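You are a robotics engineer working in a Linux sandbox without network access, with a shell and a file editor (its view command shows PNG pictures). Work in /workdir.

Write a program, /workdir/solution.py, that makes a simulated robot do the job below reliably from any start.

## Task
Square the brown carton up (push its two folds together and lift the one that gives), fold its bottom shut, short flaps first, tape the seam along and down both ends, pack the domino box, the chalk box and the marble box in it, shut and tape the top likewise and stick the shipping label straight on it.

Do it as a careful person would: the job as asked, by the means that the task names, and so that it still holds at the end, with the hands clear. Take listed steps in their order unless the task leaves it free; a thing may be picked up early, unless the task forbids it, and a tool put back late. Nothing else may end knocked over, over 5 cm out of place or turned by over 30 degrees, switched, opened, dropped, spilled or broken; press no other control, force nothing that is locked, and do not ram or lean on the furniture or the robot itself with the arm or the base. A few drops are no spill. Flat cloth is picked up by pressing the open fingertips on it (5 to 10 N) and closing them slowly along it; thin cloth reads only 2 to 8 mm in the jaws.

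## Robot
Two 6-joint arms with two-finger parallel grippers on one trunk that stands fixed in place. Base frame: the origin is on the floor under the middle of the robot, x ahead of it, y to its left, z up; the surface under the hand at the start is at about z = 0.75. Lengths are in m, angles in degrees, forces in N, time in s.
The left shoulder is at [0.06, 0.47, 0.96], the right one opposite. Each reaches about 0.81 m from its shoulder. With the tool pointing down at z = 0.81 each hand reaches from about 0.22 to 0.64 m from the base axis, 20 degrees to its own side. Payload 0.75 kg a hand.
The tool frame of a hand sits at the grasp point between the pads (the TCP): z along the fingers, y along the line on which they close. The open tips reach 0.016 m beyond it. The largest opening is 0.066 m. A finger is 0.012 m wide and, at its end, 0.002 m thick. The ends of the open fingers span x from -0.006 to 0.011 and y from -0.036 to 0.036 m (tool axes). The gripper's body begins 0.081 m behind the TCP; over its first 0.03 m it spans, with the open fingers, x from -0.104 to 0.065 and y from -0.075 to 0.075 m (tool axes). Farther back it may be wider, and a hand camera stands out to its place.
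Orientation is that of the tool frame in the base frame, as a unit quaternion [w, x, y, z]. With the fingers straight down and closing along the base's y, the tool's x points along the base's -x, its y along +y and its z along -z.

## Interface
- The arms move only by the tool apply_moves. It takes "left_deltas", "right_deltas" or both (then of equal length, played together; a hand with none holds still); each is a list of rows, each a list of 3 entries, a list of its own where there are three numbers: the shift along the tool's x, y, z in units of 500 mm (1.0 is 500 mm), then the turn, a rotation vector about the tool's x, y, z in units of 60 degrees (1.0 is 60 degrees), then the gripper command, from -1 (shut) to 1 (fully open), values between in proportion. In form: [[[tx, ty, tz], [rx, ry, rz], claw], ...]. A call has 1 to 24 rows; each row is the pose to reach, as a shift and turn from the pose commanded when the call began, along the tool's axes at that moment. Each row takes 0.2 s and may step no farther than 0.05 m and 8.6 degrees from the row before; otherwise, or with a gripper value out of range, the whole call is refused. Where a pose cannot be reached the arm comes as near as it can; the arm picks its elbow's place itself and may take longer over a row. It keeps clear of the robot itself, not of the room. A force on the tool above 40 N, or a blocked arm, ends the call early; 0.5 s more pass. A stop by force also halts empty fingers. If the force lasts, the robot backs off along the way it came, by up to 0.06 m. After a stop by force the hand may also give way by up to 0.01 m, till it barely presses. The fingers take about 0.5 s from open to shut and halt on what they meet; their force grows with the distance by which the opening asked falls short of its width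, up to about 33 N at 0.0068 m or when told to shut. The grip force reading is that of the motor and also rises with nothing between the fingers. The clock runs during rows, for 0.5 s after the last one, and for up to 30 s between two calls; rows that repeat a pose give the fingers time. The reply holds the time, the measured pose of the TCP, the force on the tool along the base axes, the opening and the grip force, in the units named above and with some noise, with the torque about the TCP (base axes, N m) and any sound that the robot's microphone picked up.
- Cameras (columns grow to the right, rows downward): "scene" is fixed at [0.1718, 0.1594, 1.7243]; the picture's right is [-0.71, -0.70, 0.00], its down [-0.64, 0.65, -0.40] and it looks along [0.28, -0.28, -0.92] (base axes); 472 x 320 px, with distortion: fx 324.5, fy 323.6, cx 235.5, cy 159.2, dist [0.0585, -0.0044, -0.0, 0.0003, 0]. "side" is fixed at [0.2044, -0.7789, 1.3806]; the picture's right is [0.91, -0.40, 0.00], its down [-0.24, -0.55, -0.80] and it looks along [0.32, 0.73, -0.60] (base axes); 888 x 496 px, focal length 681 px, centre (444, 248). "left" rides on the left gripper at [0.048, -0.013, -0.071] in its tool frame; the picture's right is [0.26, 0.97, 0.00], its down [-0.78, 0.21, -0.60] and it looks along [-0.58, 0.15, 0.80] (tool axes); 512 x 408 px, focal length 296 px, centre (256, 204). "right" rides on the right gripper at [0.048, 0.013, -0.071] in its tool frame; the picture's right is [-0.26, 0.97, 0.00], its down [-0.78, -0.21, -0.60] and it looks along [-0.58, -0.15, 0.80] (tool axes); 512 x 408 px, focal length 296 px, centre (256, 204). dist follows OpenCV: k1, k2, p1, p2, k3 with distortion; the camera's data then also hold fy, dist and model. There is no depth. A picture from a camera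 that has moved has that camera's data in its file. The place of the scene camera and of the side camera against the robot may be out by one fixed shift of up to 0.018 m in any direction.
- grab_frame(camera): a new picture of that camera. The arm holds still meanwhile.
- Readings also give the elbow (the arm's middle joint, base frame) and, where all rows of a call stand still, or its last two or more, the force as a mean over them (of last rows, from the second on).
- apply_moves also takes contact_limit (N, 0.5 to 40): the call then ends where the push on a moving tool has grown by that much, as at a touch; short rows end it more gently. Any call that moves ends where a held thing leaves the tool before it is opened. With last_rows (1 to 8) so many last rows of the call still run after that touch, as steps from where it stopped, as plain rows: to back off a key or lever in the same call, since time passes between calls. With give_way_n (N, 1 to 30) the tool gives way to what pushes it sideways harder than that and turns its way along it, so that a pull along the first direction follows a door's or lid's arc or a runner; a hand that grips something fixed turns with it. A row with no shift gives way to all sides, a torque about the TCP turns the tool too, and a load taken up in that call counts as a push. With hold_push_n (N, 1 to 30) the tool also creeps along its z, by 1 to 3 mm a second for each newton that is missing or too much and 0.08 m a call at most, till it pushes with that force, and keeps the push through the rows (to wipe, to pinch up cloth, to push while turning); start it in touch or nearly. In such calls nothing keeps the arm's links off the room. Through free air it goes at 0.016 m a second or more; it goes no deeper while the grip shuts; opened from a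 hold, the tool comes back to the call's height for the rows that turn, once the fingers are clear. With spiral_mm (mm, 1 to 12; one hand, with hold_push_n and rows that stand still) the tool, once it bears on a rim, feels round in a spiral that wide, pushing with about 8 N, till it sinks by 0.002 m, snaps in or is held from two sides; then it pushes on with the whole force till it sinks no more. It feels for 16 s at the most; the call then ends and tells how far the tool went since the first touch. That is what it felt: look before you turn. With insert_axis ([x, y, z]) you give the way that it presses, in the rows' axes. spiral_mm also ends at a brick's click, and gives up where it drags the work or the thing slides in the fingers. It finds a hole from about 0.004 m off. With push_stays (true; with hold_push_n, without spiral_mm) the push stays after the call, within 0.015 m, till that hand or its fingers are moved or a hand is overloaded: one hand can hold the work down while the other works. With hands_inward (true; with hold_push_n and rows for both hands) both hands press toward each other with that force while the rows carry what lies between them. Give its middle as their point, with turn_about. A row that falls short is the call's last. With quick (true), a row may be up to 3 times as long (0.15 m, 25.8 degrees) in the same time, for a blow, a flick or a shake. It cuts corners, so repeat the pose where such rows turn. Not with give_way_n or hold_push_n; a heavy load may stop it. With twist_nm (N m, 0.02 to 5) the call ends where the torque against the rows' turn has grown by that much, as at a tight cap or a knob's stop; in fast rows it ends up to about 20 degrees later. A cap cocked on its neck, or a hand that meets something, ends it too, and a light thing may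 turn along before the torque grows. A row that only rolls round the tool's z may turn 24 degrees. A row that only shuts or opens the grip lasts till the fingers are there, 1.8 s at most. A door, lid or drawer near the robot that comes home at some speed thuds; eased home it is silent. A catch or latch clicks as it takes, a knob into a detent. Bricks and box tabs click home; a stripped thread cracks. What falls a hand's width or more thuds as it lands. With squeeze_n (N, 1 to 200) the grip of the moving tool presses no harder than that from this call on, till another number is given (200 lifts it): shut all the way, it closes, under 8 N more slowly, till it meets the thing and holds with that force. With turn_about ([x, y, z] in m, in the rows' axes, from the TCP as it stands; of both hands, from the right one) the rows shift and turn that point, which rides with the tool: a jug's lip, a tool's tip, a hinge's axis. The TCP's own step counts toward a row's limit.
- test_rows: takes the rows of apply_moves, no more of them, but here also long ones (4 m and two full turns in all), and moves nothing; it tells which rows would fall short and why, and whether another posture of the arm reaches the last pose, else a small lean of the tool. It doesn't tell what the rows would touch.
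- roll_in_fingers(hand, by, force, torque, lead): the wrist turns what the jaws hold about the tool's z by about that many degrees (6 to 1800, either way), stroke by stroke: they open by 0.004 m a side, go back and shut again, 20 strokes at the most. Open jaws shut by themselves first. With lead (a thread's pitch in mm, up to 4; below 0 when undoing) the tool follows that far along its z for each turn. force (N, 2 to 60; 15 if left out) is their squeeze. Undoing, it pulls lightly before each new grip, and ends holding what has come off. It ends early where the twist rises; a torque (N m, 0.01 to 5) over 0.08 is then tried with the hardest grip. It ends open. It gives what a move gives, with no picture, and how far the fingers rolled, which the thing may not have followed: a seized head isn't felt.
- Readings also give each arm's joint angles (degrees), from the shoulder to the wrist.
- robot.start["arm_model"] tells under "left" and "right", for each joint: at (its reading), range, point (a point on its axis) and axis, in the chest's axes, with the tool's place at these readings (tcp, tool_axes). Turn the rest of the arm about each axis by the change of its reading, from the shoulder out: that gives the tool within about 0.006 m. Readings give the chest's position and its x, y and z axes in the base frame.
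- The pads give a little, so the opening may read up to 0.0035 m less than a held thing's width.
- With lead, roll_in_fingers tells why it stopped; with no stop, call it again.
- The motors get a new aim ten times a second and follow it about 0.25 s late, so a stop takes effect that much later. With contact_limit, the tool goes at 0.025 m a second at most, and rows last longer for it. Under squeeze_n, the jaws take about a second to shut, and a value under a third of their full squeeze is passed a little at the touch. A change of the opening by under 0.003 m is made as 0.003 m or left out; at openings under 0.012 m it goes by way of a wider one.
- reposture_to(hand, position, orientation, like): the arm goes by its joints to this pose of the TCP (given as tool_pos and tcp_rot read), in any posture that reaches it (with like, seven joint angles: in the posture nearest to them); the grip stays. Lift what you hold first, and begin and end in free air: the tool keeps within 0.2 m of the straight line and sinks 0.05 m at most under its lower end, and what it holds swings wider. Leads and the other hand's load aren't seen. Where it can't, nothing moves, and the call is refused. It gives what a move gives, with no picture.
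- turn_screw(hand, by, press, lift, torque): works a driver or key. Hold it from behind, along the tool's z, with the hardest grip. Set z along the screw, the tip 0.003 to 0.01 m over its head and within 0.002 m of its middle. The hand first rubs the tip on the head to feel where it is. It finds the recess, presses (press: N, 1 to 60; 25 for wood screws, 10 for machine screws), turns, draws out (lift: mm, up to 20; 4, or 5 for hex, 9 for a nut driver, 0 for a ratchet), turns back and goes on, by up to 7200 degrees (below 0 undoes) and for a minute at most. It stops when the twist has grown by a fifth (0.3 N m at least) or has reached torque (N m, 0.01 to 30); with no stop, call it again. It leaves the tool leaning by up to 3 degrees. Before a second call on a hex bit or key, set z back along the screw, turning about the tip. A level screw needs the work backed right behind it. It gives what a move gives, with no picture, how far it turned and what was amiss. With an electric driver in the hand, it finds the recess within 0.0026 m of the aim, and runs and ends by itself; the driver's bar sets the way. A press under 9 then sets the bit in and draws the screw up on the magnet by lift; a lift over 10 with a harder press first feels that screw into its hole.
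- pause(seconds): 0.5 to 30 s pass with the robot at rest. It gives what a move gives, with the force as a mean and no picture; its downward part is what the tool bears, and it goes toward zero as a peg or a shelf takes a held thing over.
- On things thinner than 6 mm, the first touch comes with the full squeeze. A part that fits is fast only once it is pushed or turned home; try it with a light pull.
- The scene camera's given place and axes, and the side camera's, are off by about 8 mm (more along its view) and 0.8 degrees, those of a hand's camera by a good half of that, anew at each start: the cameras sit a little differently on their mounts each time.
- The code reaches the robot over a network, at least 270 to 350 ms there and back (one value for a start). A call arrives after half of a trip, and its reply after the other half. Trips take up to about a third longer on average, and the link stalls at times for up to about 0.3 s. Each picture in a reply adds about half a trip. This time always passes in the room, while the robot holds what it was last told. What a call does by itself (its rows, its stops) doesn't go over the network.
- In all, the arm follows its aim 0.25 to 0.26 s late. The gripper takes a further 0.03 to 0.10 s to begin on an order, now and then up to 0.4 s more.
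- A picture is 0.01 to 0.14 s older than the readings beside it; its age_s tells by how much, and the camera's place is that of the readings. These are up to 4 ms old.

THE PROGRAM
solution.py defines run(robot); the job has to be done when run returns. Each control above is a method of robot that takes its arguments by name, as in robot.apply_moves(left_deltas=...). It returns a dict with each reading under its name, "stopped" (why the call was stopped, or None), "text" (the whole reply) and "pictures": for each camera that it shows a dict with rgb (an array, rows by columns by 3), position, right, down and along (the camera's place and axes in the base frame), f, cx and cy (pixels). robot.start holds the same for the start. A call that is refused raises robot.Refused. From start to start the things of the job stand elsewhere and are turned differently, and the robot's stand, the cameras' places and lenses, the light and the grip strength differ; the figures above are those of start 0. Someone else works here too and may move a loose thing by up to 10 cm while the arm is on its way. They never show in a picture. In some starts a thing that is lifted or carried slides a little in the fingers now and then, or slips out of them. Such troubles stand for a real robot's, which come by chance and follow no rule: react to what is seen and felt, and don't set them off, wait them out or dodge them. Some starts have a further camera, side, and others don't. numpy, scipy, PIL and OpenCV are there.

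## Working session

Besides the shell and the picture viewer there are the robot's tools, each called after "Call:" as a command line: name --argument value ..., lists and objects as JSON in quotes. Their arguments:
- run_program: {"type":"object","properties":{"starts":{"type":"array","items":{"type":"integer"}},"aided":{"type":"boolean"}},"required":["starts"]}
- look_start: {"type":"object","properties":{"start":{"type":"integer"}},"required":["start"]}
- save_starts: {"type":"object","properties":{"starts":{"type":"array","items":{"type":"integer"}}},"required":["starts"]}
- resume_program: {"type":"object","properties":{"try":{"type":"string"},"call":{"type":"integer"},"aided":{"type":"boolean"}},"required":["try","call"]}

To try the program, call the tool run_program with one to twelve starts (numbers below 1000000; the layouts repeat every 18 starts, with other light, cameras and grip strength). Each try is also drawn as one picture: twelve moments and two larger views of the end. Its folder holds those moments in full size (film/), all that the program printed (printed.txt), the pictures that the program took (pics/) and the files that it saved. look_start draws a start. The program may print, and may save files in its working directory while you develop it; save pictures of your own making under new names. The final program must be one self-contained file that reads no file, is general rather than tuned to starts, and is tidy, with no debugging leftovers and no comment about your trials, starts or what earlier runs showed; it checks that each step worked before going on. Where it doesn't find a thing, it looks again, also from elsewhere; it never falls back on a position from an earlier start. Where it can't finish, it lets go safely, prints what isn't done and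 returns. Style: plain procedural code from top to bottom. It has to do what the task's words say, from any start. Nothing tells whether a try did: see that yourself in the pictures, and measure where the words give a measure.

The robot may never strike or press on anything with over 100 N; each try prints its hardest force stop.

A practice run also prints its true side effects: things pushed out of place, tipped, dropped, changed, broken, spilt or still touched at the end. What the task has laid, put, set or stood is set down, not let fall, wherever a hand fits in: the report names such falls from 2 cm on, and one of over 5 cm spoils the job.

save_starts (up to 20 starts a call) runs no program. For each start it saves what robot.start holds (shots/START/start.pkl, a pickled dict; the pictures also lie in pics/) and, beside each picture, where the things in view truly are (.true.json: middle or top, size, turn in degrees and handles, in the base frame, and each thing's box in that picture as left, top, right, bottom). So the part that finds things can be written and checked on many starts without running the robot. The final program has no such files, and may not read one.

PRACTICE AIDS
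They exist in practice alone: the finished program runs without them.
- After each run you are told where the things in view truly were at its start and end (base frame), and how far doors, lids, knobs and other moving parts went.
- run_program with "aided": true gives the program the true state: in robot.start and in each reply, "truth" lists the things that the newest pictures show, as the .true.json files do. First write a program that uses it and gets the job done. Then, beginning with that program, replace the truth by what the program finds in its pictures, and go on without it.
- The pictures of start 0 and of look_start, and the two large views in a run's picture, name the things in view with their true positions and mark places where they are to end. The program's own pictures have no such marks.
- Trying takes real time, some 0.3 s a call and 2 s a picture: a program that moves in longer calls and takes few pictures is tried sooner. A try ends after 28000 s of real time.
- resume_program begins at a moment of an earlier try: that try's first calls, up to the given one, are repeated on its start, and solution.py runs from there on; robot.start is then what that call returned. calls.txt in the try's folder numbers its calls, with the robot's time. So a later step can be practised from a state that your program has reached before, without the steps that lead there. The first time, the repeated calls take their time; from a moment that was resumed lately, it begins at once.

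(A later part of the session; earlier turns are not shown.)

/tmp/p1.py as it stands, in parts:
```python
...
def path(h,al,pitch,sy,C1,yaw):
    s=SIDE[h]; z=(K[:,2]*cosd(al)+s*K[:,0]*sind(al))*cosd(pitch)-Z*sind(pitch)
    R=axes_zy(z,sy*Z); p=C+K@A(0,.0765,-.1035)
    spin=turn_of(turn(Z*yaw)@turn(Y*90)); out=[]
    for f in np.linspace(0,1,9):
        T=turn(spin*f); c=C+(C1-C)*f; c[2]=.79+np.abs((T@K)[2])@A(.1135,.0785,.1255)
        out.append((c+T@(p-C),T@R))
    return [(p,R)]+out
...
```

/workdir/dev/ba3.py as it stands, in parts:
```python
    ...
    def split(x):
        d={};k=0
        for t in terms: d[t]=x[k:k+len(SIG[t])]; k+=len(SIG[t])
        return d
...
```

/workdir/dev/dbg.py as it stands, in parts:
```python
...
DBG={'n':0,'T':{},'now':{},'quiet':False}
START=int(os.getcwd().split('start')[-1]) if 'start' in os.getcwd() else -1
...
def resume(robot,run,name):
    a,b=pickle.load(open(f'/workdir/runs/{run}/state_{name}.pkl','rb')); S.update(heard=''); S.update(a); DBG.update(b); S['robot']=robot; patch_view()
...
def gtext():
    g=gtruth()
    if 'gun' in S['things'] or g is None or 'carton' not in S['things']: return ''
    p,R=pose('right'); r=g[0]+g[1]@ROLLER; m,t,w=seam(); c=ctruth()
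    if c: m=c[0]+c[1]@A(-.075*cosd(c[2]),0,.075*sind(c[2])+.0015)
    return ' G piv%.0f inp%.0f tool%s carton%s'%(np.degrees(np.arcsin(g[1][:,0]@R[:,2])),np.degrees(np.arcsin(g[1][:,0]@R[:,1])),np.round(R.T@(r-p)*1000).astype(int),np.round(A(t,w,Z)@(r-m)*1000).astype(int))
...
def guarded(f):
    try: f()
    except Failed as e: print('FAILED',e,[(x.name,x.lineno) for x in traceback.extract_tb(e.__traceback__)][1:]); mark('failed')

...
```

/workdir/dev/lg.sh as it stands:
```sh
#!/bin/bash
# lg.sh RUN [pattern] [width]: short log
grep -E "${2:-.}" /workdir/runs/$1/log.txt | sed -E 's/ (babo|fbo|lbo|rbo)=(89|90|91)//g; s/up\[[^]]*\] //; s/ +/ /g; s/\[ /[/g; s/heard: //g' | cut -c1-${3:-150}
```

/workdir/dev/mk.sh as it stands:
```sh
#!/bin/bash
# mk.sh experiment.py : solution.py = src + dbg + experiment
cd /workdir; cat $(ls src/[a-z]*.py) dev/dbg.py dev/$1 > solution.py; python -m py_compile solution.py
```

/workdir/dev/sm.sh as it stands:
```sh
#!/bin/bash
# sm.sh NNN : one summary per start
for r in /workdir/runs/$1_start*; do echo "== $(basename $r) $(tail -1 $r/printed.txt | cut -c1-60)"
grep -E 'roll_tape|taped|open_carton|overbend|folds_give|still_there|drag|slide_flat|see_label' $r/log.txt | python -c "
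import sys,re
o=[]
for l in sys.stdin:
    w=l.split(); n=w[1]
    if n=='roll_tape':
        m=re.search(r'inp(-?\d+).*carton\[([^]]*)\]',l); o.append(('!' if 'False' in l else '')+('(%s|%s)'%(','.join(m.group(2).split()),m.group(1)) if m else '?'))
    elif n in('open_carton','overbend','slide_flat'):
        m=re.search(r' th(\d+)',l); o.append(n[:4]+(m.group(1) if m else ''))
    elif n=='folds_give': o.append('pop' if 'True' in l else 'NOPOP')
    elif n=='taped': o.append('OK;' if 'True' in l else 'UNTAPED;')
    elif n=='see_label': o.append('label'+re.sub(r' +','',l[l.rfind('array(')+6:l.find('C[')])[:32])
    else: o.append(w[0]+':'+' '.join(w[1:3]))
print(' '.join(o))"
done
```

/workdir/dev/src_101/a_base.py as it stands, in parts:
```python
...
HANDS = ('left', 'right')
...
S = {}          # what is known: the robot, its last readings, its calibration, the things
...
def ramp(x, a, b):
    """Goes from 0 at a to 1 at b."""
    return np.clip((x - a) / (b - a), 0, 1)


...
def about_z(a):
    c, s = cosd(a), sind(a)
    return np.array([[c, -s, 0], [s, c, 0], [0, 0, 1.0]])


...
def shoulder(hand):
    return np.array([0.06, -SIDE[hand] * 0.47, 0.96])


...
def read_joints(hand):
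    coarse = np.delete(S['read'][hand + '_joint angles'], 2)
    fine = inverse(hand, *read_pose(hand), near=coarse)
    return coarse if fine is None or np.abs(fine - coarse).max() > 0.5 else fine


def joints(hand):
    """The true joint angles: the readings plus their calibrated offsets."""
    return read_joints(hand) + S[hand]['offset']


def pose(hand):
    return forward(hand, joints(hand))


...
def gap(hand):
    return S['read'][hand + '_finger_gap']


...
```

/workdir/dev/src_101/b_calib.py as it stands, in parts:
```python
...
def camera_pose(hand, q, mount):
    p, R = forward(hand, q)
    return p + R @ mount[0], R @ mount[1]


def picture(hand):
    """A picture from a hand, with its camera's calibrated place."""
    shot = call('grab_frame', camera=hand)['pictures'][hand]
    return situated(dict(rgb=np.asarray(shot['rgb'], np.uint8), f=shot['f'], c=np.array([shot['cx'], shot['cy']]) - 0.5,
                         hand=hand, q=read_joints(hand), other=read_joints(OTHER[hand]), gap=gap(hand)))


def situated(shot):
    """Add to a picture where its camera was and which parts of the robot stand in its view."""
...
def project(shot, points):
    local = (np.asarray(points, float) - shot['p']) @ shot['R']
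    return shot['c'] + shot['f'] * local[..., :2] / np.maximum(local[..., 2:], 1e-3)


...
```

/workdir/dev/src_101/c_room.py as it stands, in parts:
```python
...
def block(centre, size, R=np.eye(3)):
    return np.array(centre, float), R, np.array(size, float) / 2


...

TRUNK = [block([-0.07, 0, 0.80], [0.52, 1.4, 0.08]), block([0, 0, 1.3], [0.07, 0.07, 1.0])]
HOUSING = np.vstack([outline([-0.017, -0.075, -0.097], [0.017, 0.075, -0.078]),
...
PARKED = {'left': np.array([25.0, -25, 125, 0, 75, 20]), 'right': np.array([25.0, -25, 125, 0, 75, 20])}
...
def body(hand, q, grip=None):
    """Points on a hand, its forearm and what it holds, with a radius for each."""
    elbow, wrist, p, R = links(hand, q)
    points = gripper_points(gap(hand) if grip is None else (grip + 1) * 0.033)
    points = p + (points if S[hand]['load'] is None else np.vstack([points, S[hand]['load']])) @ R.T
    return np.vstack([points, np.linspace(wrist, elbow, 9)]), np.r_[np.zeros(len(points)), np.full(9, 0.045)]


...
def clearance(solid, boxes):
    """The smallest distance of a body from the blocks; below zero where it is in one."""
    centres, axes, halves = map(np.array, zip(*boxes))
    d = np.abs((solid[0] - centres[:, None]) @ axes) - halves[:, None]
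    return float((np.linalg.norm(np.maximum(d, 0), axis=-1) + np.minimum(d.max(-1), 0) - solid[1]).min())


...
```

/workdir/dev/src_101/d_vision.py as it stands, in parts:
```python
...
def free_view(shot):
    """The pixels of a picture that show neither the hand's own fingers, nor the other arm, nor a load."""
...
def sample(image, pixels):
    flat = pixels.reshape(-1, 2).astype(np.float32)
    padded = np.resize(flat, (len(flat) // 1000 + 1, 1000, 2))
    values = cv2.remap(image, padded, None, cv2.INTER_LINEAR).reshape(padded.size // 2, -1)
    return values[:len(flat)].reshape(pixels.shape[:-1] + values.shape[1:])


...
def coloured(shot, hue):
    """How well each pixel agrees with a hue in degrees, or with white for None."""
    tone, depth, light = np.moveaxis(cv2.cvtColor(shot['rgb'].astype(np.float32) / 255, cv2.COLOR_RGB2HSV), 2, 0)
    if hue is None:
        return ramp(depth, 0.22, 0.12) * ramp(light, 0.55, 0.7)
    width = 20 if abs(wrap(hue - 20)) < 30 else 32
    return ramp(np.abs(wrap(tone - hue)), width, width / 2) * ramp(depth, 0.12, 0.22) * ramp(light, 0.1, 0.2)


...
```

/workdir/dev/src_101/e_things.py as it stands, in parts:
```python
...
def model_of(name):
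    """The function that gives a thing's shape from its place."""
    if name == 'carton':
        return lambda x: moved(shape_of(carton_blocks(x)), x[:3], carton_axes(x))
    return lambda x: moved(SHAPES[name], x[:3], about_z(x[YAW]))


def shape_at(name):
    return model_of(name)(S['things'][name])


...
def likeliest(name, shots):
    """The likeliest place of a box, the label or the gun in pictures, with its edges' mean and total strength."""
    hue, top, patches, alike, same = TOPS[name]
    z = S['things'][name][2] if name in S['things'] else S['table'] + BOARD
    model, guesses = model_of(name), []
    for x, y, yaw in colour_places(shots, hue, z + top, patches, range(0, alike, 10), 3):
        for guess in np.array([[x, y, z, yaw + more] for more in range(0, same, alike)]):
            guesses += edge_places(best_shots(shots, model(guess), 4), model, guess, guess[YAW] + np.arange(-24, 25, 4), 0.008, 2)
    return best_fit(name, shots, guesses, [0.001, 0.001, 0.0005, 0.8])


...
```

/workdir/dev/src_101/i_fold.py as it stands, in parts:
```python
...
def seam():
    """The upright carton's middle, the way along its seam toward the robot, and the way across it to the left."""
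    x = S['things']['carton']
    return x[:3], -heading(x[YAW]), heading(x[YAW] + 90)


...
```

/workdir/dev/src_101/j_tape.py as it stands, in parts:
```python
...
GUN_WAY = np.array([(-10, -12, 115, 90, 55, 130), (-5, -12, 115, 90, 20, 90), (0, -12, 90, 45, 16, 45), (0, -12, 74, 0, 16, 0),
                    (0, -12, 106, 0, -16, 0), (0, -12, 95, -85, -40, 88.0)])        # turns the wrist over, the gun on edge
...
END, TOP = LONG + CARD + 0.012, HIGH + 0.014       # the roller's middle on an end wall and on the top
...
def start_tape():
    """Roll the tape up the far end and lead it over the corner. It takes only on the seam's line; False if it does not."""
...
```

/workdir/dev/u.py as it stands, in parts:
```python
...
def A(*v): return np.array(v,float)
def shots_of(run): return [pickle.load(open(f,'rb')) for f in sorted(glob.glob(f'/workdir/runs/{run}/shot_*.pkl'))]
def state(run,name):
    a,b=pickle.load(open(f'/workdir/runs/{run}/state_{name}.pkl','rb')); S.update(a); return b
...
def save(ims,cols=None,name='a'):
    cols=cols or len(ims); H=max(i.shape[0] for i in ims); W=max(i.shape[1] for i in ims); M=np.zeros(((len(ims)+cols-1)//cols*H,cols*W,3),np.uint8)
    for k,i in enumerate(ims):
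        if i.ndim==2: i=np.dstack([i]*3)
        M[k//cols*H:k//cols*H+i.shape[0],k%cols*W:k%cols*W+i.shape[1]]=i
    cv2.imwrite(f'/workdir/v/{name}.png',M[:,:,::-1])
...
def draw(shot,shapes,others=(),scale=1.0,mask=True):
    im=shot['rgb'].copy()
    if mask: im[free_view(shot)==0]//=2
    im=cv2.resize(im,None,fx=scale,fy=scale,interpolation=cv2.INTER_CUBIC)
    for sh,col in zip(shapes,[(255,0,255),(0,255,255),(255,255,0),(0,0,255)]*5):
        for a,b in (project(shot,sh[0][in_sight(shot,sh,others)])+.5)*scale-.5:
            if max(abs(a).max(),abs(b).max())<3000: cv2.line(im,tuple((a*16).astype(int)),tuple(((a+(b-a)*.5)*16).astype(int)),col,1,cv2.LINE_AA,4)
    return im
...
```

View /workdir/v/a.png

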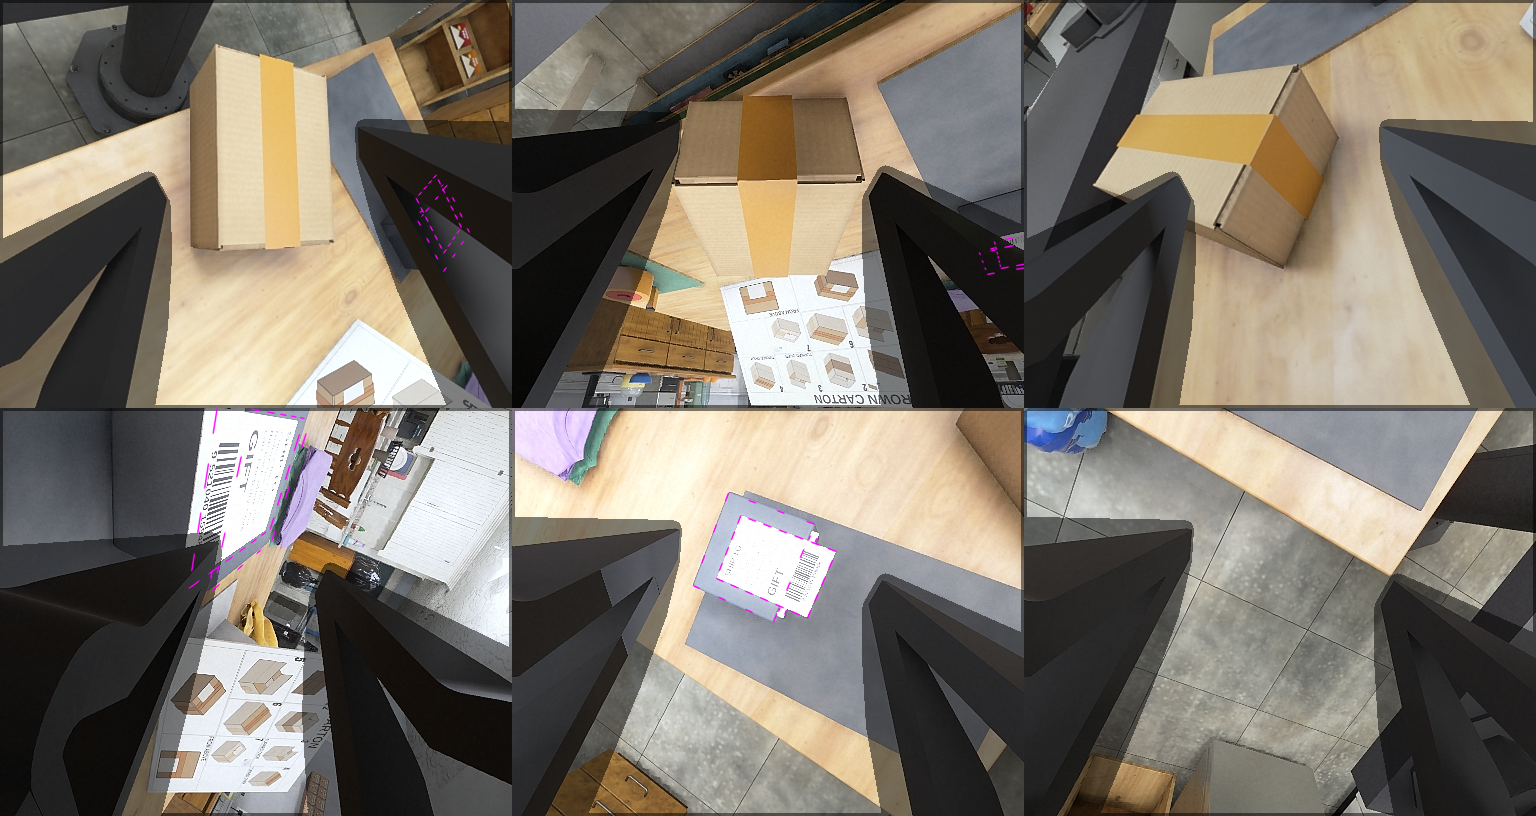

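```bash
cd /workdir; python - <<'E'
import re
def sub(f,a,b):
    s=open(f).read(); assert s.count(a)==1,(f,a,s.count(a)); open(f,'w').write(s.replace(a,b))
sub('src/e_things.py',"""    model, guesses = model_of(name), []
    for x, y, yaw""","""    model, guesses = model_of(name), [S['things'][name]] if name in S['things'] else []
    for x, y, yaw""")
sub('src/d_vision.py',"""        return ramp(depth, 0.22, 0.12) * ramp(light, 0.55, 0.7)""",
"""        return ramp(depth, 0.22, 0.12) * ramp(light - max(0.55, 0.75 * np.percentile(light, 85)), 0, 0.15)""")
sub('src/c_room.py',"""TRUNK = [block([-0.07, 0, 0.80], [0.52, 1.4, 0.08]), block([0, 0, 1.3], [0.07, 0.07, 1.0])]""",
"""TRUNK = [block([-0.08, 0, 0.798], [0.52, 1.4, 0.08]), block([0, 0, 1.3], [0.11, 0.11, 1.0]),
         *(block(shoulder(hand) - Z * 0.04, [0.18, 0.18, 0.2], about_z(a)) for hand in HANDS for a in (0, 45))]""")
E
cat > dev/q31.py <<'E'
exec(open('/workdir/dev/u.py').read())
state('101_start49','failed')
for q in (A(30,-19,145,-2,71,-31),A(94,22,139,-89,82,72),A(91,17,158,-117,81,-93),PARKED['right'],*GUN_WAY):
    b=body('right',q,1.0); print(q,[round(clearance(b,[t]),3) for t in TRUNK])
E
python dev/q31.py
cat > dev/q36.py <<'E'
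exec(open('/workdir/dev/u.py').read())
for r in sorted(glob.glob('/workdir/runs/10[01]_start*')+glob.glob('/workdir/runs/09[89]_start*')):
    run=r.split('/')[-1]
    if not os.path.exists(r+'/state_survey1.pkl') or not os.path.exists(r+'/shot_005.pkl') and not os.path.exists(r+'/shot_006.pkl'): continue
    state(run,'survey1'); x=S['things'].pop('label'); sh=[situated(pickle.load(open(f,'rb'))) for f in sorted(glob.glob(r+'/shot_0[0-3]*.pkl'))[:18]]
    S['things']={}
    f=likeliest('label',sh); print(run,np.round(f[0]-x,3),np.round(f[1:],2),flush=True)
state('101_start59','failed'); S['things'].pop('label')
for s in shots_of('101_start59'):
    if s['n'] in (593,602): print(likeliest('label',[s]))
E
python dev/q36.py
```

```text
[ 30. -19. 145.  -2.  71. -31.] [0.046, 0.291, 0.664, 0.647, -0.011, -0.004]
[ 94.  22. 139. -89.  82.  72.] [0.003, 0.051, 0.471, 0.439, 0.092, 0.059]
[  91.   17.  158. -117.   81.  -93.] [0.003, 0.146, 0.555, 0.525, 0.018, -0.007]
[ 25. -25. 125.   0.  75.  20.] [0.176, 0.31, 0.688, 0.671, 0.074, 0.076]
[-10. -12. 115.  90.  55. 130.] [0.308, 0.369, 0.793, 0.785, 0.173, 0.167]
[ -5. -12. 115.  90.  20.  90.] [0.315, 0.37, 0.835, 0.804, 0.173, 0.166]
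[  0. -12.  90.  45.  16.  45.] [0.383, 0.37, 0.84, 0.804, 0.201, 0.201]
[  0. -12.  74.   0.  16.   0.] [0.383, 0.37, 0.84, 0.804, 0.201, 0.201]
[  0. -12. 106.   0. -16.   0.] [0.373, 0.37, 0.838, 0.804, 0.194, 0.191]
[  0. -12.  95. -85. -40.  88.] [0.383, 0.37, 0.806, 0.804, 0.201, 0.201]
098_start25 [ 0.     0.    -0.     0.134] [  2.44 358.97]
098_start31 [ 0.     0.     0.    -0.021] [  2.27 352.56]
098_start36 [-0.     0.     0.    -0.096] [  2.36 359.38]
098_start37 [-0.     0.    -0.    -0.049] [  2.53 494.79]
098_start40 [0.   0.   0.   0.22] [  2.34 312.01]
098_start42 [-0.     0.     0.     0.038] [  2.48 375.33]
098_start43 [-0.    -0.    -0.    -0.415] [  2.3  304.23]
101_start44 [ 0.    -0.    -0.     0.204] [  2.53 432.87]
101_start45 [ 0.     0.    -0.     0.055] [  2.46 469.16]
101_start46 [ 0.    -0.     0.     0.086] [  2.56 390.39]
101_start47 [ 0.   -0.   -0.    0.06] [  2.41 281.57]
101_start49 [0.    0.    0.    0.119] [  2.39 376.9 ]
101_start53 [ 0.     0.     0.    -0.141] [  2.21 349.2 ]
101_start54 [-0.    -0.    -0.    -0.232] [  2.46 388.03]
101_start55 [-0.    -0.     0.    -0.157] [  2.6  514.23]
101_start56 [ 0.    -0.     0.     0.183] [  2.46 407.07]
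101_start57 [ 0.    -0.     0.    -0.089] [  2.4 311. ]
101_start59 [-0.252  0.215 -0.007 83.437] [ 0.5  69.51]
101_start60 [-0.     0.     0.     0.039] [  2.41 362.28]
(array([0.6353, 0.0974, 0.7618, 6.6292]), 2.2352178058106165, 79.85987775884956)
(array([0.634 , 0.0971, 0.7621, 6.4743]), 2.148679048164681, 62.311692396775754)
```

```bash
cd /workdir; bash dev/sm.sh 101 | cut -c1-700
```

```text
== 101_start44 The carton is packed, taped and labelled.
pop open84 over93 (-126,-1,32|-6) (-34,3,65|-1) (90,-2,65|-2) (126,-3,-5|9) OK; (-126,-4,30|-7) !(-28,-65,67|-2) (-126,-1,33|-7) (-35,-11,65|-1) (92,-15,64|-1) !(126,-41,4|13) UNTAPED; 591:still_there gun (-126,-9,32|-7) (-31,-9,65|-1) (96,-10,64|-1) (128,-14,-1|7) OK; label[-6.,32.,131.]),-115.0,28,[0.91, label[1.,31.,53.]),-114.0,0,[0.855,0.
== 101_start45 The carton is packed, taped and labelled.
slid2 pop open83 over93 (-127,-4,30|-6) (-33,-3,65|-0) (89,-9,64|-2) (127,-1,-6|9) OK; (-126,0,28|-8) (-29,1,65|-0) (96,1,64|-1) (127,7,-9|9) OK; label[-6.,32.,127.]),-113.0,28,[0.906 label[2.,35.,53.]),-110.0,0,[0.854,0.
== 101_start46 Not done: shutting and taping the top; sticking the label on
slid2 pop open77 over93 (-126,4,25|-6) (-34,4,65|0) (91,0,64|-2) (127,1,-3|8) OK;
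== 101_start47 The carton is packed, taped and labelled.
slid2 pop open74 over93 (-126,-5,31|-7) (-34,-9,65|-0) (87,-12,65|-2) (127,-4,-4|10) OK; !(-127,-27,20|-20) !(-128,-62,23|-21) 528:still_there gun (-124,0,30|-8) (-28,-1,65|-0) (92,-4,64|-2) (126,1,-6|9) OK; label[-1.,30.,129.]),-118.0,29,[0.908 label[2.,30.,53.]),-117.0,0,[0.855,0.
== 101_start49 Not done: squaring the carton up; shutting and taping the bo
slid2
== 101_start53 Not done: packing the boxes; shutting and taping the top; st
slid2 pop open72 over92 (-126,0,27|-14) (-31,1,65|-0) (84,-1,64|-5) (126,2,-9|16) OK; 318:drag_clear (array([ 336:drag_clear (array([ 354:drag_clear (array([ 371:drag_clear (array([ 389:drag_clear (array([ 407:drag_clear (array([ 425:drag_clear (array([ 442:drag_clear (array([ 459:drag_clear (array([
== 101_start54 The carton is packed, taped and labelled.
slid2 pop open82 over93 (-126,1,32|-12) (-31,1,65|-1) (95,-1,64|-2) (126,-5,-5|13) OK; 417:still_there marble (-125,5,27|-13) (-32,5,65|-1) (90,2,64|-3) (126,-5,-11|13) OK; label[-6.,33.,133.]),-116.0,28,[0.911 label[3.,28.,53.]),-114.0,0,[0.855,0.
== 101_start55 The carton is packed, taped and labelled.
pop open84 over93 (-126,2,32|-21) (-33,-7,65|-2) (86,-14,65|-7) (126,6,-10|18) UNTAPED; 257:still_there gun (-126,-4,34|-21) (-32,-10,65|-1) (89,-12,64|-5) (126,1,-7|18) OK; 492:still_there marble (-126,1,29|-21) (-32,1,65|-1) (88,-4,65|-7) (126,-5,-16|17) OK; label[-2.,32.,131.]),-111.0,28,[0.91, label[4.,28.,53.]),-112.0,0,[0.855,0.
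== 101_start56 The carton is packed, taped and labelled.
slid2 pop open76 over93 (-127,-5,33|-6) (-36,-6,65|-0) (88,-7,65|-2) (127,-8,1|7) OK; (-126,2,33|-6) (-29,5,65|-1) (97,4,65|-1) (126,8,-3|7) OK; label[-4.,33.,135.]),-112.0,29,[0.913 label[3.,31.,53.]),-110.0,0,[0.855,0.
== 101_start57 The carton is packed, taped and labelled.
pop open78 over93 (-128,2,31|-20) (-30,-2,65|-0) (92,-3,65|-4) (125,-1,-8|18) OK; (-126,4,28|-21) (-28,-10,65|-0) (100,-17,64|-4) (126,-19,-7|17) UNTAPED; (-125,11,31|-15) (-26,-2,65|-0) (99,-2,63|-2) (126,2,-7|18) OK; label[-8.,31.,132.]),-112.0,28,[0.91, label[5.,31.,53.]),-109.0,0,[0.855,0.
== 101_start59 Not done: sticking the label on. Reason: the label was not f
slid2 pop open79 over93 205:still_there gun (-125,-5,31|-10) (-33,0,65|-0) (90,-1,64|-1) (126,6,-8|14) OK; 415:still_there marble (-126,0,26|-13) (-27,2,65|0) (99,3,64|-1) (125,6,-5|12) OK;
== 101_start60 The carton is packed, taped and labelled.
pop open76 over93 118:still_there carton !(-127,-21,28|-25) (-126,-12,32|-17) (-39,-4,65|-2) (82,-12,64|-8) (125,1,-16|20) OK; 406:still_there marble 438:still_there marble 514:still_there gun (-126,-13,28|-13) !(-21,-67,67|-1) (-127,-5,27|-15) !(-29,-35,66|-1) !(-124,-22,27|-24) !(-127,-38,31|-25) 682:still_there gun (-126,-4,24|-15) (-31,-12,65|-1) (91,-13,64|-3) (125,0,-10|17) OK; label[-12.,29.,128.]),-118.0,28,[0.90 label[0.,31.,53.]),-116.0,0,[0.855,0.
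```

```bash
cd /workdir; cat dev/tg.sh; grep -n take_gun runs/101_start{44,47,60}/marks.txt; bash dev/lg.sh 101_start44 'see_gun|roll_tape|start_tape' 200 | sed -n 8,14p
```

```text
#!/bin/bash
# tg.sh run from to : short gun trace
awk -v a=$2 -v b=${3:-9999} '/^ +>>/{m=$0;next} $1>=a&&$1<=b&&$0!~/still_picture/{h=""; if(m){h=m; sub(/\] \[\[.*/,"",h); sub(/^ *>> \[/,"",h)} print $0, h} {m=""}' /workdir/runs/$1/trace.txt | sed -E 's/\[ */[/g; s/  */ /g; s/ t=[0-9]+ [a-z_>]*>([a-z_]+) / \1 /; s/\| C\[([^]]*)\] y([-0-9.]+).* G /| \1 y\2 /; s/heard: //' | cut -c1-${4:-190}
runs/101_start44/marks.txt:7:take_gun1 178 t 420 cpu 39
runs/101_start44/marks.txt:16:take_gun2 469 t 1094 cpu 70
runs/101_start44/marks.txt:18:take_gun3 514 t 1217 cpu 74
runs/101_start44/marks.txt:20:take_gun4 603 t 1429 cpu 83
runs/101_start47/marks.txt:7:take_gun1 189 t 424 cpu 40
runs/101_start47/marks.txt:16:take_gun2 483 t 1113 cpu 74
runs/101_start47/marks.txt:18:take_gun3 540 t 1252 cpu 81
runs/101_start60/marks.txt:7:take_gun1 194 t 454 cpu 42
runs/101_start60/marks.txt:16:take_gun2 547 t 1216 cpu 85
runs/101_start60/marks.txt:18:take_gun3 592 t 1335 cpu 88
runs/101_start60/marks.txt:20:take_gun4 637 t 1455 cpu 92
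runs/101_start60/marks.txt:22:take_gun5 694 t 1592 cpu 98
472 see_gun [187.4 34.5 -10.4] piv -2.6 G piv-4 inp-1 tool[186 31 -20] carton[-152 14 130]
475 roll_tape [-126. 34.] 5.6 rip, snap, rip G piv-1 inp-7 tool[192 9 -10] carton[-126 -4 30]
479 see_gun [189.8 34.5 5.3] piv 1.0 G piv-1 inp-1 tool[191 30 -11] carton[-131 -1 83]
482 start_tape True G piv-1 inp-0 tool[191 32 -11] carton[-93 -15 65]
490 roll_tape [-25. 64.] False snap G piv-15 inp-2 tool[181 27 -54] carton[-28 -65 67]
517 see_gun [184.6 34.5 -20.6] piv -5.2 G piv-6 inp-1 tool[183 31 -24] carton[-157 8 134]
520 roll_tape [-126. 34.] 5.6 snap, rip, rip G piv-4 inp-7 tool[186 12 -19] carton[-126 -1 33]
```

```bash
cd /workdir; bash dev/tg.sh 101_start44 472 491; echo; bash dev/tg.sh 101_start47 485 502; echo;  bash dev/tg.sh 101_start60 549 569;
```

```text
473 start_tape R [584 -272 975] e[1 -1 5] F[2 0 -1] g21.8 | 390 -173 802 y-27.3 piv-4 inp-1 tool[187 29 -18] carton[-144 -8 -3] 
474 roll_to R [571 -269 971] e[1 -4 1] F[12 -4 -9] g22.1 | 390 -173 802 y-27.3 piv-3 inp-4 tool[188 22 -17] carton[-127 -10 -5] 
475 roll_to R [571 -267 1008] e[1 -1 -2] F[5 -2 -9] g23.0 | 390 -173 802 y-27.3 piv-1 inp-7 tool[192 9 -10] carton[-126 -4 30] 'rip, snap, rip'
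476 start_tape R [570 -267 1023] e[0 0 -4] F[5 -3 -11] g23.4 | 390 -173 802 y-27.3 piv-0 inp-8 tool[192 7 -8] carton[-126 -2 44] 'rip'
477 start_tape R [575 -266 1062] e[1 1 -1] F[1 0 -9] g21.8 | 390 -173 802 y-27.3 piv-1 inp-1 tool[191 30 -11] carton[-130 -1 82] 'rip'
480 start_tape R [555 -261 1074] e[2 -1 0] F[8 -1 -7] g21.8 | 390 -173 802 y-27.3 piv-1 inp-1 tool[191 32 -10] carton[-128 -16 87] 
481 start_tape R [478 -214 1076] e[5 0 0] F[7 1 -7] g21.8 | 390 -173 802 y-27.3 piv-1 inp-1 tool[192 30 -12] carton[-100 -12 80] 
482 start_tape R [471 -215 1060] e[-2 0 0] F[0 1 8] g21.8 | 390 -173 802 y-27.3 piv-1 inp-0 tool[191 32 -11] carton[-93 -15 65] 
483 roll_to R [472 -215 1060] e[-1 0 0] F[-4 -1 6] g21.8 | 390 -173 802 y-27.3 piv-2 inp-1 tool[191 30 -13] carton[-95 -16 65] 
484 roll_to R [390 -173 1058] e[2 -2 -1] F[6 1 2] g21.8 | 390 -173 802 y-27.3 piv-2 inp-1 tool[191 30 -13] carton[-33 -18 65] 
485 roll_to R [470 -212 1059] e[-3 2 0] F[-7 1 8] g21.8 | 390 -173 802 y-27.3 piv-4 inp0 tool[189 35 -19] carton[-87 -22 66] 
486 roll_to R [471 -212 1060] e[-2 2 0] F[-5 1 7] g21.8 | 390 -173 802 y-27.3 piv-4 inp-0 tool[189 34 -19] carton[-88 -22 66] 
487 roll_to R [391 -173 1057] e[3 -2 -1] F[8 1 4] g21.8 | 390 -173 802 y-27.3 piv-4 inp-1 tool[190 32 -21] carton[-31 -26 65] 
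488 roll_to R [470 -212 1057] e[-3 2 -3] F[-6 1 7] g21.8 | 390 -173 802 y-27.3 piv-9 inp1 tool[185 37 -35] carton[-81 -39 67] 
489 roll_to R [471 -213 1057] e[-3 2 -3] F[-6 1 7] g21.8 | 390 -173 802 y-27.3 piv-8 inp0 tool[186 36 -34] carton[-84 -39 66] 
490 roll_to R [390 -174 1047] e[2 -3 -11] F[6 1 2] g21.8 | 390 -173 802 y-27.3 piv-15 inp-2 tool[181 27 -54] carton[-28 -65 67] 'snap'
491 shift R [390 -172 1158] e[1 -1 0] F[3 0 -8] g21.8 | 390 -173 802 y-27.3 piv-15 inp-1 tool[181 30 -52] carton[-26 -56 175] 

487 start_tape R [583 -271 967] e[1 -1 3] F[2 0 -1] g21.8 | 390 -169 802 y-27.7 piv-13 inp-0 tool[184 34 -20] carton[-143 -24 -6] 
488 roll_to R [571 -266 965] e[1 -1 1] F[12 -2 -8] g22.2 | 390 -169 802 y-27.7 piv-13 inp-4 tool[188 22 -20] carton[-125 -25 -8] 
489 roll_to R [568 -264 1001] e[-1 2 -3] F[4 -2 -9] g23.8 | 390 -169 802 y-27.7 piv-13 inp-9 tool[190 3 -19] carton[-127 -27 25] 
490 roll_to R [568 -265 965] e[-1 1 1] F[3 -2 0] g23.8 | 390 -169 802 y-27.7 piv-13 inp-10 tool[190 1 -18] carton[-126 -24 -11] 
491 roll_to R [567 -266 1000] e[-1 1 -4] F[4 -2 -9] g25.4 | 390 -169 802 y-27.7 piv-12 inp-15 tool[190 -15 -17] carton[-128 -28 22] 
492 roll_to R [568 -267 965] e[0 0 1] F[4 -3 -1] g25.4 | 390 -169 802 y-27.7 piv-13 inp-15 tool[190 -15 -18] carton[-127 -26 -12] 
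493 roll_to R [565 -267 1000] e[-3 1 -3] F[6 -2 -10] g27.3 | 390 -169 802 y-27.6 piv-11 inp-20 tool[190 -32 -14] carton[-127 -27 20] 
494 start_tape R [588 -275 1032] e[1 -1 -2] F[1 0 -8] g21.8 | 390 -169 802 y-27.6 piv-12 inp-1 tool[194 33 -17] carton[-146 -24 51] 
497 start_tape R [581 -279 974] e[1 0 4] F[0 0 -2] g21.8 | 390 -169 802 y-27.6 piv-12 inp-1 tool[194 30 -17] carton[-146 -56 -4] 
498 roll_to R [566 -273 971] e[0 0 1] F[12 -3 -8] g22.6 | 390 -169 802 y-27.6 piv-12 inp-6 tool[196 16 -17] carton[-127 -58 -6] 
499 roll_to R [563 -272 1008] e[-3 2 -3] F[3 -2 -10] g23.8 | 390 -169 802 y-27.6 piv-12 inp-10 tool[198 0 -15] carton[-127 -59 27] 
500 roll_to R [565 -274 972] e[0 0 2] F[4 0 0] g24.2 | 390 -169 802 y-27.6 piv-11 inp-11 tool[199 -3 -14] carton[-127 -57 -8] 
501 roll_to R [563 -274 1007] e[-3 2 -4] F[4 -2 -9] g25.7 | 390 -169 802 y-27.6 piv-11 inp-16 tool[199 -20 -13] carton[-128 -59 25] 
502 roll_to R [565 -275 972] e[-1 1 2] F[6 -2 0] g25.7 | 390 -169 802 y-27.6 piv-12 inp-16 tool[198 -20 -15] carton[-127 -59 -8] 

551 start_tape R [587 -269 971] e[1 -1 4] F[2 2 -2] g21.9 | 385 -174 802 y-27.3 piv-3 inp-0 tool[185 35 -26] carton[-145 -12 -4] 
552 roll_to R [573 -264 967] e[1 0 0] F[11 -1 -8] g23.5 | 385 -174 802 y-27.3 piv-2 inp-8 tool[190 9 -23] carton[-125 -13 -8] 
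553 roll_to R [571 -264 1004] e[-1 1 -3] F[8 -2 -9] g25.1 | 385 -174 802 y-27.3 piv-2 inp-13 tool[191 -7 -22] carton[-126 -13 28] 'rip'
554 start_tape R [571 -264 1020] e[0 1 -3] F[2 -1 -11] g25.4 | 385 -174 802 y-27.3 piv-2 inp-15 tool[191 -12 -22] carton[-126 -14 44] 'rip'
555 start_tape R [577 -263 1058] e[1 0 -1] F[1 1 -8] g21.9 | 385 -174 802 y-27.3 piv1 inp-1 tool[192 34 -15] carton[-131 -2 78] 
558 start_tape R [559 -256 1076] e[2 0 0] F[9 0 -6] g21.9 | 385 -174 802 y-27.3 piv1 inp-0 tool[193 34 -14] carton[-130 -19 89] 
559 start_tape R [478 -211 1078] e[2 0 -1] F[9 1 -5] g21.9 | 385 -174 802 y-27.3 piv-1 inp-0 tool[192 35 -17] carton[-97 -19 81] 
560 start_tape R [476 -210 1062] e[0 1 0] F[0 0 7] g21.9 | 385 -174 802 y-27.3 piv-0 inp0 tool[192 37 -16] carton[-95 -19 65] 
561 roll_to R [476 -210 1062] e[0 1 -1] F[2 1 7] g21.9 | 385 -174 802 y-27.3 piv-0 inp-0 tool[192 35 -15] carton[-96 -18 65] 
562 roll_to R [391 -170 1059] e[1 -1 -2] F[7 2 2] g21.9 | 385 -174 802 y-27.3 piv-0 inp-1 tool[192 34 -15] carton[-32 -21 65] 
563 roll_to R [474 -210 1061] e[-2 1 -1] F[-7 0 7] g21.9 | 385 -174 802 y-27.3 piv-2 inp1 tool[191 38 -20] carton[-88 -24 66] 
564 roll_to R [474 -209 1061] e[-2 2 -1] F[-6 1 6] g21.9 | 385 -174 802 y-27.3 piv-1 inp0 tool[191 37 -19] carton[-90 -23 66] 
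565 roll_to R [392 -170 1058] e[2 -2 -2] F[7 1 6] g21.9 | 385 -174 802 y-27.3 piv-1 inp-1 tool[191 33 -18] carton[-33 -25 65] 
566 roll_to R [473 -210 1059] e[-2 1 -4] F[-7 0 6] g21.9 | 385 -174 802 y-27.3 piv-6 inp2 tool[188 41 -33] carton[-84 -38 67] 
567 roll_to R [474 -210 1059] e[-2 1 -4] F[-6 1 7] g21.9 | 385 -174 802 y-27.3 piv-6 inp2 tool[188 41 -33] carton[-84 -38 67] 
568 roll_to R [390 -169 1048] e[0 -1 -13] F[7 2 2] g21.9 | 385 -174 802 y-27.3 piv-15 inp-1 tool[182 34 -58] carton[-21 -67 67] 'snap'
569 shift R [390 -167 1158] e[0 2 -2] F[0 -1 -9] g21.9 | 385 -174 802 y-27.3 piv-14 inp-1 tool[183 33 -58] carton[-25 -59 175] 
```

```bash
cd /workdir; cat dev/full.py > dev/e71.py; cat >> dev/e71.py <<'E'
_sg=see_gun
def see_gun():
    _sg(); picture('left')
_rt=roll_tape
def roll_tape(*a):
    picture('left'); r=_rt(*a); picture('left'); return r
def run(robot):
    resume(robot,'101_start%d'%START,'take_gun2'); DBG['quiet']=True
    def part():
        print(start_tape(),gtext()); roll_tape((-END + 0.032, TOP, -10), (-0.025, TOP, -18), -Z * 7.5)
    guarded(part)
E
bash dev/mk.sh e71.py
```

```text
(no output)
```

Call:
resume_program --try "101_start44" --call 469 --aided true

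```text
start 44: the program ran to its end; ended at 1152 s after 27 calls; force stops 0; side effects: parcel back top is still touched; parcel front top is still touched; parcel gun is still touched; picture: runs/102_start44/film.png
truly, at the start (base frame, m): domino box middle [0.37, 0.245, 0.773], turned -92.0 degrees; brown carton inside top [0.444, -0.028, 0.828], turned -107.0 degrees; chalk box middle [0.46, 0.221, 0.77], turned -85.0 degrees; marble box middle [0.464, 0.331, 0.778], turned -81.0 degrees; shipping label middle [0.585, 0.247, 0.831], turned -89.0 degrees; brown carton back bottom flap middle [0.357, -0.158, 0.761], turned to 0.0 degrees (shut 90.0, open 0.0); brown carton front bottom flap middle [0.401, -0.015, 0.752], turned to 0.0 degrees (shut 90.0, open 0.0); brown carton left bottom flap middle [0.415, 0.018, 0.758], turned to 0.0 degrees (shut 90.0, open 0.0); black packing board middle [0.485, 0.281, 0.753], turned -89.0 degrees; brown carton right bottom flap middle [0.351, -0.193, 0.754], turned to -0.0 degrees (shut 90.0, open 0.0); brown carton back wall middle [0.442, -0.184, 0.761], turned to 178.0 degrees (shut 90.0, open 0.0); brown carton left wall middle [0.497, -0.007, 0.758], turned to 2.0 degrees (shut 90.0, open 0.0); brown carton right wall middle [0.432, -0.218, 0.754], turned to 2.0 degrees (shut 90.0, open 0.0); label feeder middle [0.611, 0.247, 0.793], turned -89.0 degrees; brown carton back top flap middle [0.527, -0.21, 0.761], turned to 0.0 degrees (shut 90.0, open 0.0); brown carton left top flap middle [0.578, -0.032, 0.758], turned to 0.0 degrees (shut 90.0, open 0.0)
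truly, at the end (base frame, m): brown carton middle [0.358, -0.243, 0.802], turned 153.0 degrees; domino box middle [0.366, -0.16, 0.774], turned 153.0 degrees; brown carton inside top [0.393, -0.175, 0.758], turned 153.0 degrees; chalk box middle [0.362, -0.156, 0.805], turned -28.0 degrees; marble box middle [0.456, -0.206, 0.78], turned -118.0 degrees; shipping label middle [0.585, 0.247, 0.831], turned -89.0 degrees; brown carton right top flap middle [0.325, -0.138, 0.849], turned to 90.0 degrees (shut 90.0, open 0.0); brown carton back top flap middle [0.405, -0.137, 0.853], turned to 90.3 degrees (shut 90.0, open 0.0); red tape gun middle [0.409, -0.204, 1.015], turned -65.0 degrees; brown carton right wall middle [0.291, -0.122, 0.802], turned to 87.5 degrees (shut 90.0, open 0.0); brown carton front top flap middle [0.375, -0.209, 0.853], turned to 90.3 degrees (shut 90.0, open 0.0); brown carton right bottom flap middle [0.325, -0.138, 0.755], turned to 89.7 degrees (shut 90.0, open 0.0); brown carton back wall middle [0.423, -0.103, 0.802], turned to 92.5 degrees (shut 90.0, open 0.0); brown carton back bottom flap middle [0.405, -0.137, 0.752], turned to 90.0 degrees (shut 90.0, open 0.0); brown carton left top flap middle [0.455, -0.208, 0.849], turned to 90.0 degrees (shut 90.0, open 0.0); brown carton front bottom flap middle [0.375, -0.209, 0.752], turned to 90.0 degrees (shut 90.0, open 0.0)
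truly, parts that move: brown carton back bottom flap turns from 90 (shut) to 0 (open) degrees: 0 at the start, -3.3 to 90.3 on the way, 90 at the end; brown carton front bottom flap turns from 90 (shut) to 0 (open) degrees: 0 at the start, -1.2 to 90.3 on the way, 90 at the end; brown carton left bottom flap turns from 90 (shut) to 0 (open) degrees: 0 at the start, 0 to 98.6 on the way, 89.7 at the end; brown carton right bottom flap turns from 90 (shut) to 0 (open) degrees: -0 at the start, -0 to 106.7 on the way, 89.7 at the end; brown carton back wall turns from 90 (shut) to 0 (open) degrees: 178 at the start, 45 to 178 on the way, 92.5 at the end; brown carton left wall turns from 90 (shut) to 0 (open) degrees: 2 at the start, 2 to 135 on the way, 87.5 at the end; brown carton right wall turns from 90 (shut) to 0 (open) degrees: 2 at the start, 2 to 135 on the way, 87.5 at the end; brown carton back top flap turns from 90 (shut) to 0 (open) degrees: 0 at the start, -59.3 to 90.3 on the way, 90.3 at the end
True  G piv-2 inp-1 tool[191  32 -14] carton[-94 -16  65]
```

```bash
cd /workdir; cat > dev/q37.py <<'E'
exec(open('/workdir/dev/u.py').read())
state('101_start44','take_gun2'); sh=shots_of(sys.argv[1]); print([(s['n'],s['hand']) for s in sh])
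ims=[]
for s in sh:
    if s['n'] in map(int,sys.argv[2:]): ims.append(draw(s,[shape_at('carton')],mask=False))
save(ims,3)
E
python dev/q37.py 102_start44 472 473 481 482 486 490 496
```

```text
[(472, 'right'), (473, 'left'), (475, 'left'), (478, 'left'), (482, 'right'), (483, 'left'), (487, 'left'), (496, 'left')]
```

```bash
cd /workdir; python dev/q37.py 102_start44 472 473 482 483 487 496
```

```text
[(472, 'right'), (473, 'left'), (475, 'left'), (478, 'left'), (482, 'right'), (483, 'left'), (487, 'left'), (496, 'left')]
```

View /workdir/v/a.png

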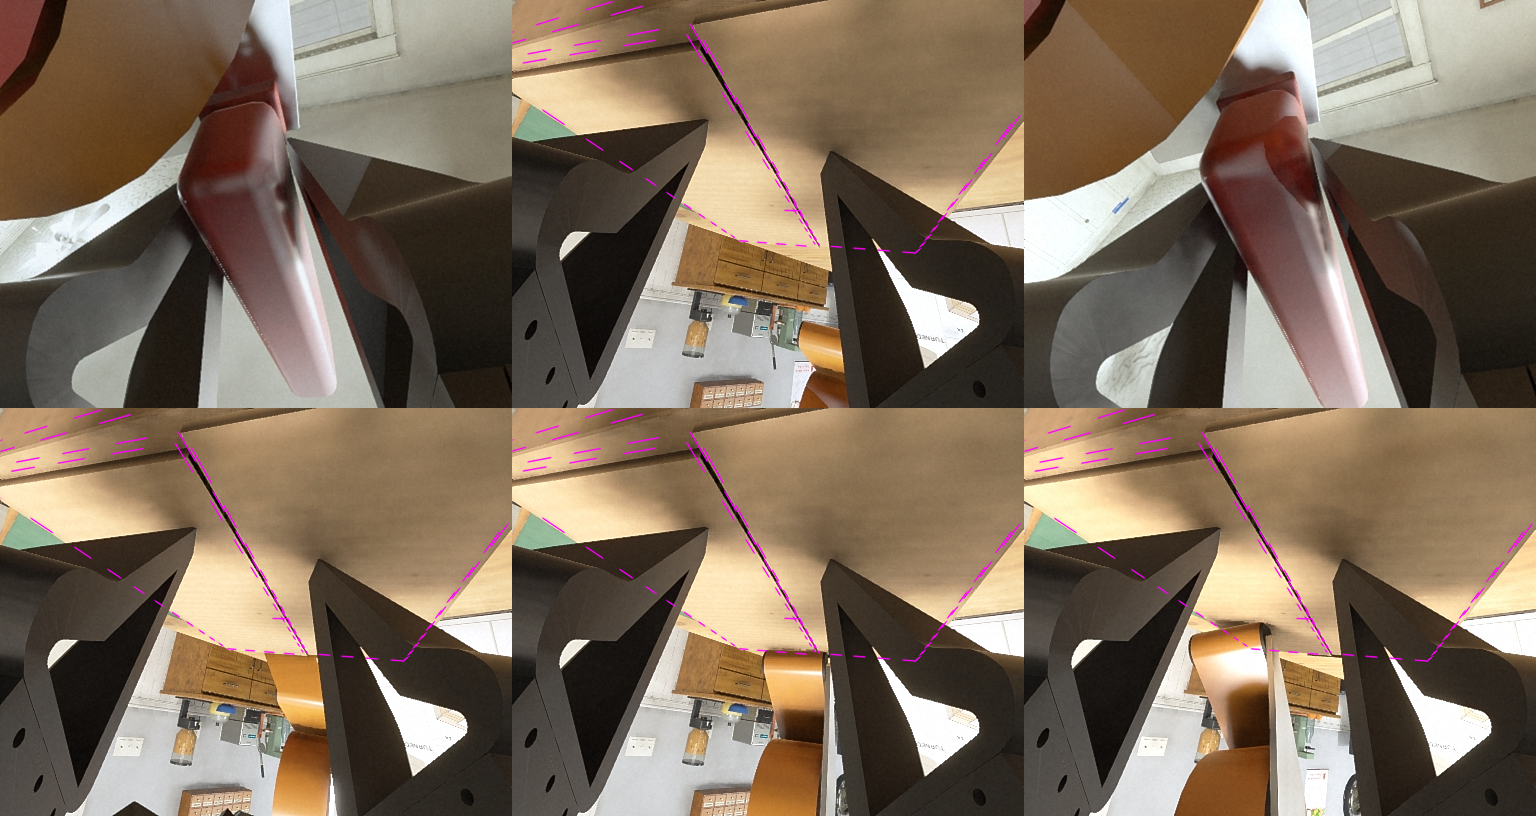

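```bash
cd /workdir; cat > dev/q38.py <<'E'
exec(open('/workdir/dev/u.py').read())
for r in sorted(glob.glob('/workdir/runs/101_start*')):
  run=r.split('/')[-1]
  for m in ('take_gun1','take_gun2'):
    if not os.path.exists(f'{r}/state_{m}.pkl'): continue
    state(run,m); mid,t,w=seam(); p,R=pose('left')
    v=dict(S['left']['view']); v['p'],v['R']=camera_pose('left',joints('left'),S['left']['mount'])
    s=situated(dict(rgb=np.zeros((408,512,3),np.uint8),f=v['f'],c=v['c'],hand='left',q=read_joints('left'),other=PARKED['right'],gap=gap('left')))
    out=''
    for near,up in ((-.093,.016),(-.06,.016),(-.06,.05),(-.03,.03)):
        pts=mid+t*near+Z*(TOP+up)+np.outer(np.arange(-.05,.051,.005),w)
        out+=' '+''.join('.#'[int(a)] for a in sample(free_view(s),project(s,pts))[:,0])
    print(run[4:],m[-1],'az %.0f lean %.0f'%(np.degrees(np.arctan2(-R[:,2]@t,-R[:,2]@w)),np.degrees(np.arccos(-R[2,2]))),out)
E
python dev/q38.py
```

```text
start44 1 az 56 lean 45  ######............... ########............. #########............ ##########...........
start44 2 az 62 lean 35  ##########........... ###########.......... ############......... ############.........
start45 1 az 56 lean 45  ########............. #########............ ###########.......... ###########..........
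start45 2 az 55 lean 36  ########............. ##########........... ###########.......... ###########..........
start46 1 az 56 lean 45  ######............... #######.............. ########............. #########............
start47 1 az 56 lean 45  #####................ #######.............. ########............. #########............
start47 2 az 61 lean 35  #########............ ###########.......... ###########.......... ############.........
start53 1 az 57 lean 45  #######.............. #########............ ##########........... ##########...........
start54 1 az 56 lean 45  ########............. ##########........... ###########.......... ############.........
start54 2 az 61 lean 35  ##########........... ###########.......... ############......... ############.........
start55 1 az 56 lean 45  #######.............. ########............. ##########........... ##########...........
start55 2 az 57 lean 45  ########............. #########............ ##########........... ###########..........
start56 1 az 57 lean 45  ########............. #########............ ##########........... ###########..........
start56 2 az 55 lean 35  ######............... ########............. #########............ ##########...........
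start57 1 az 56 lean 45  ########............. #########............ ###########.......... ###########..........
start57 2 az 55 lean 35  ########............. #########............ ##########........... ###########..........
start59 1 az 56 lean 45  #######.............. #########............ ##########........... ###########..........
start59 2 az 61 lean 35  ###########.......... ############......... #############........ #############........
start60 1 az 56 lean 45  #####................ #######.............. ########............. #########............
start60 2 az 61 lean 34  #########............ ##########........... ###########.......... ############.........
```

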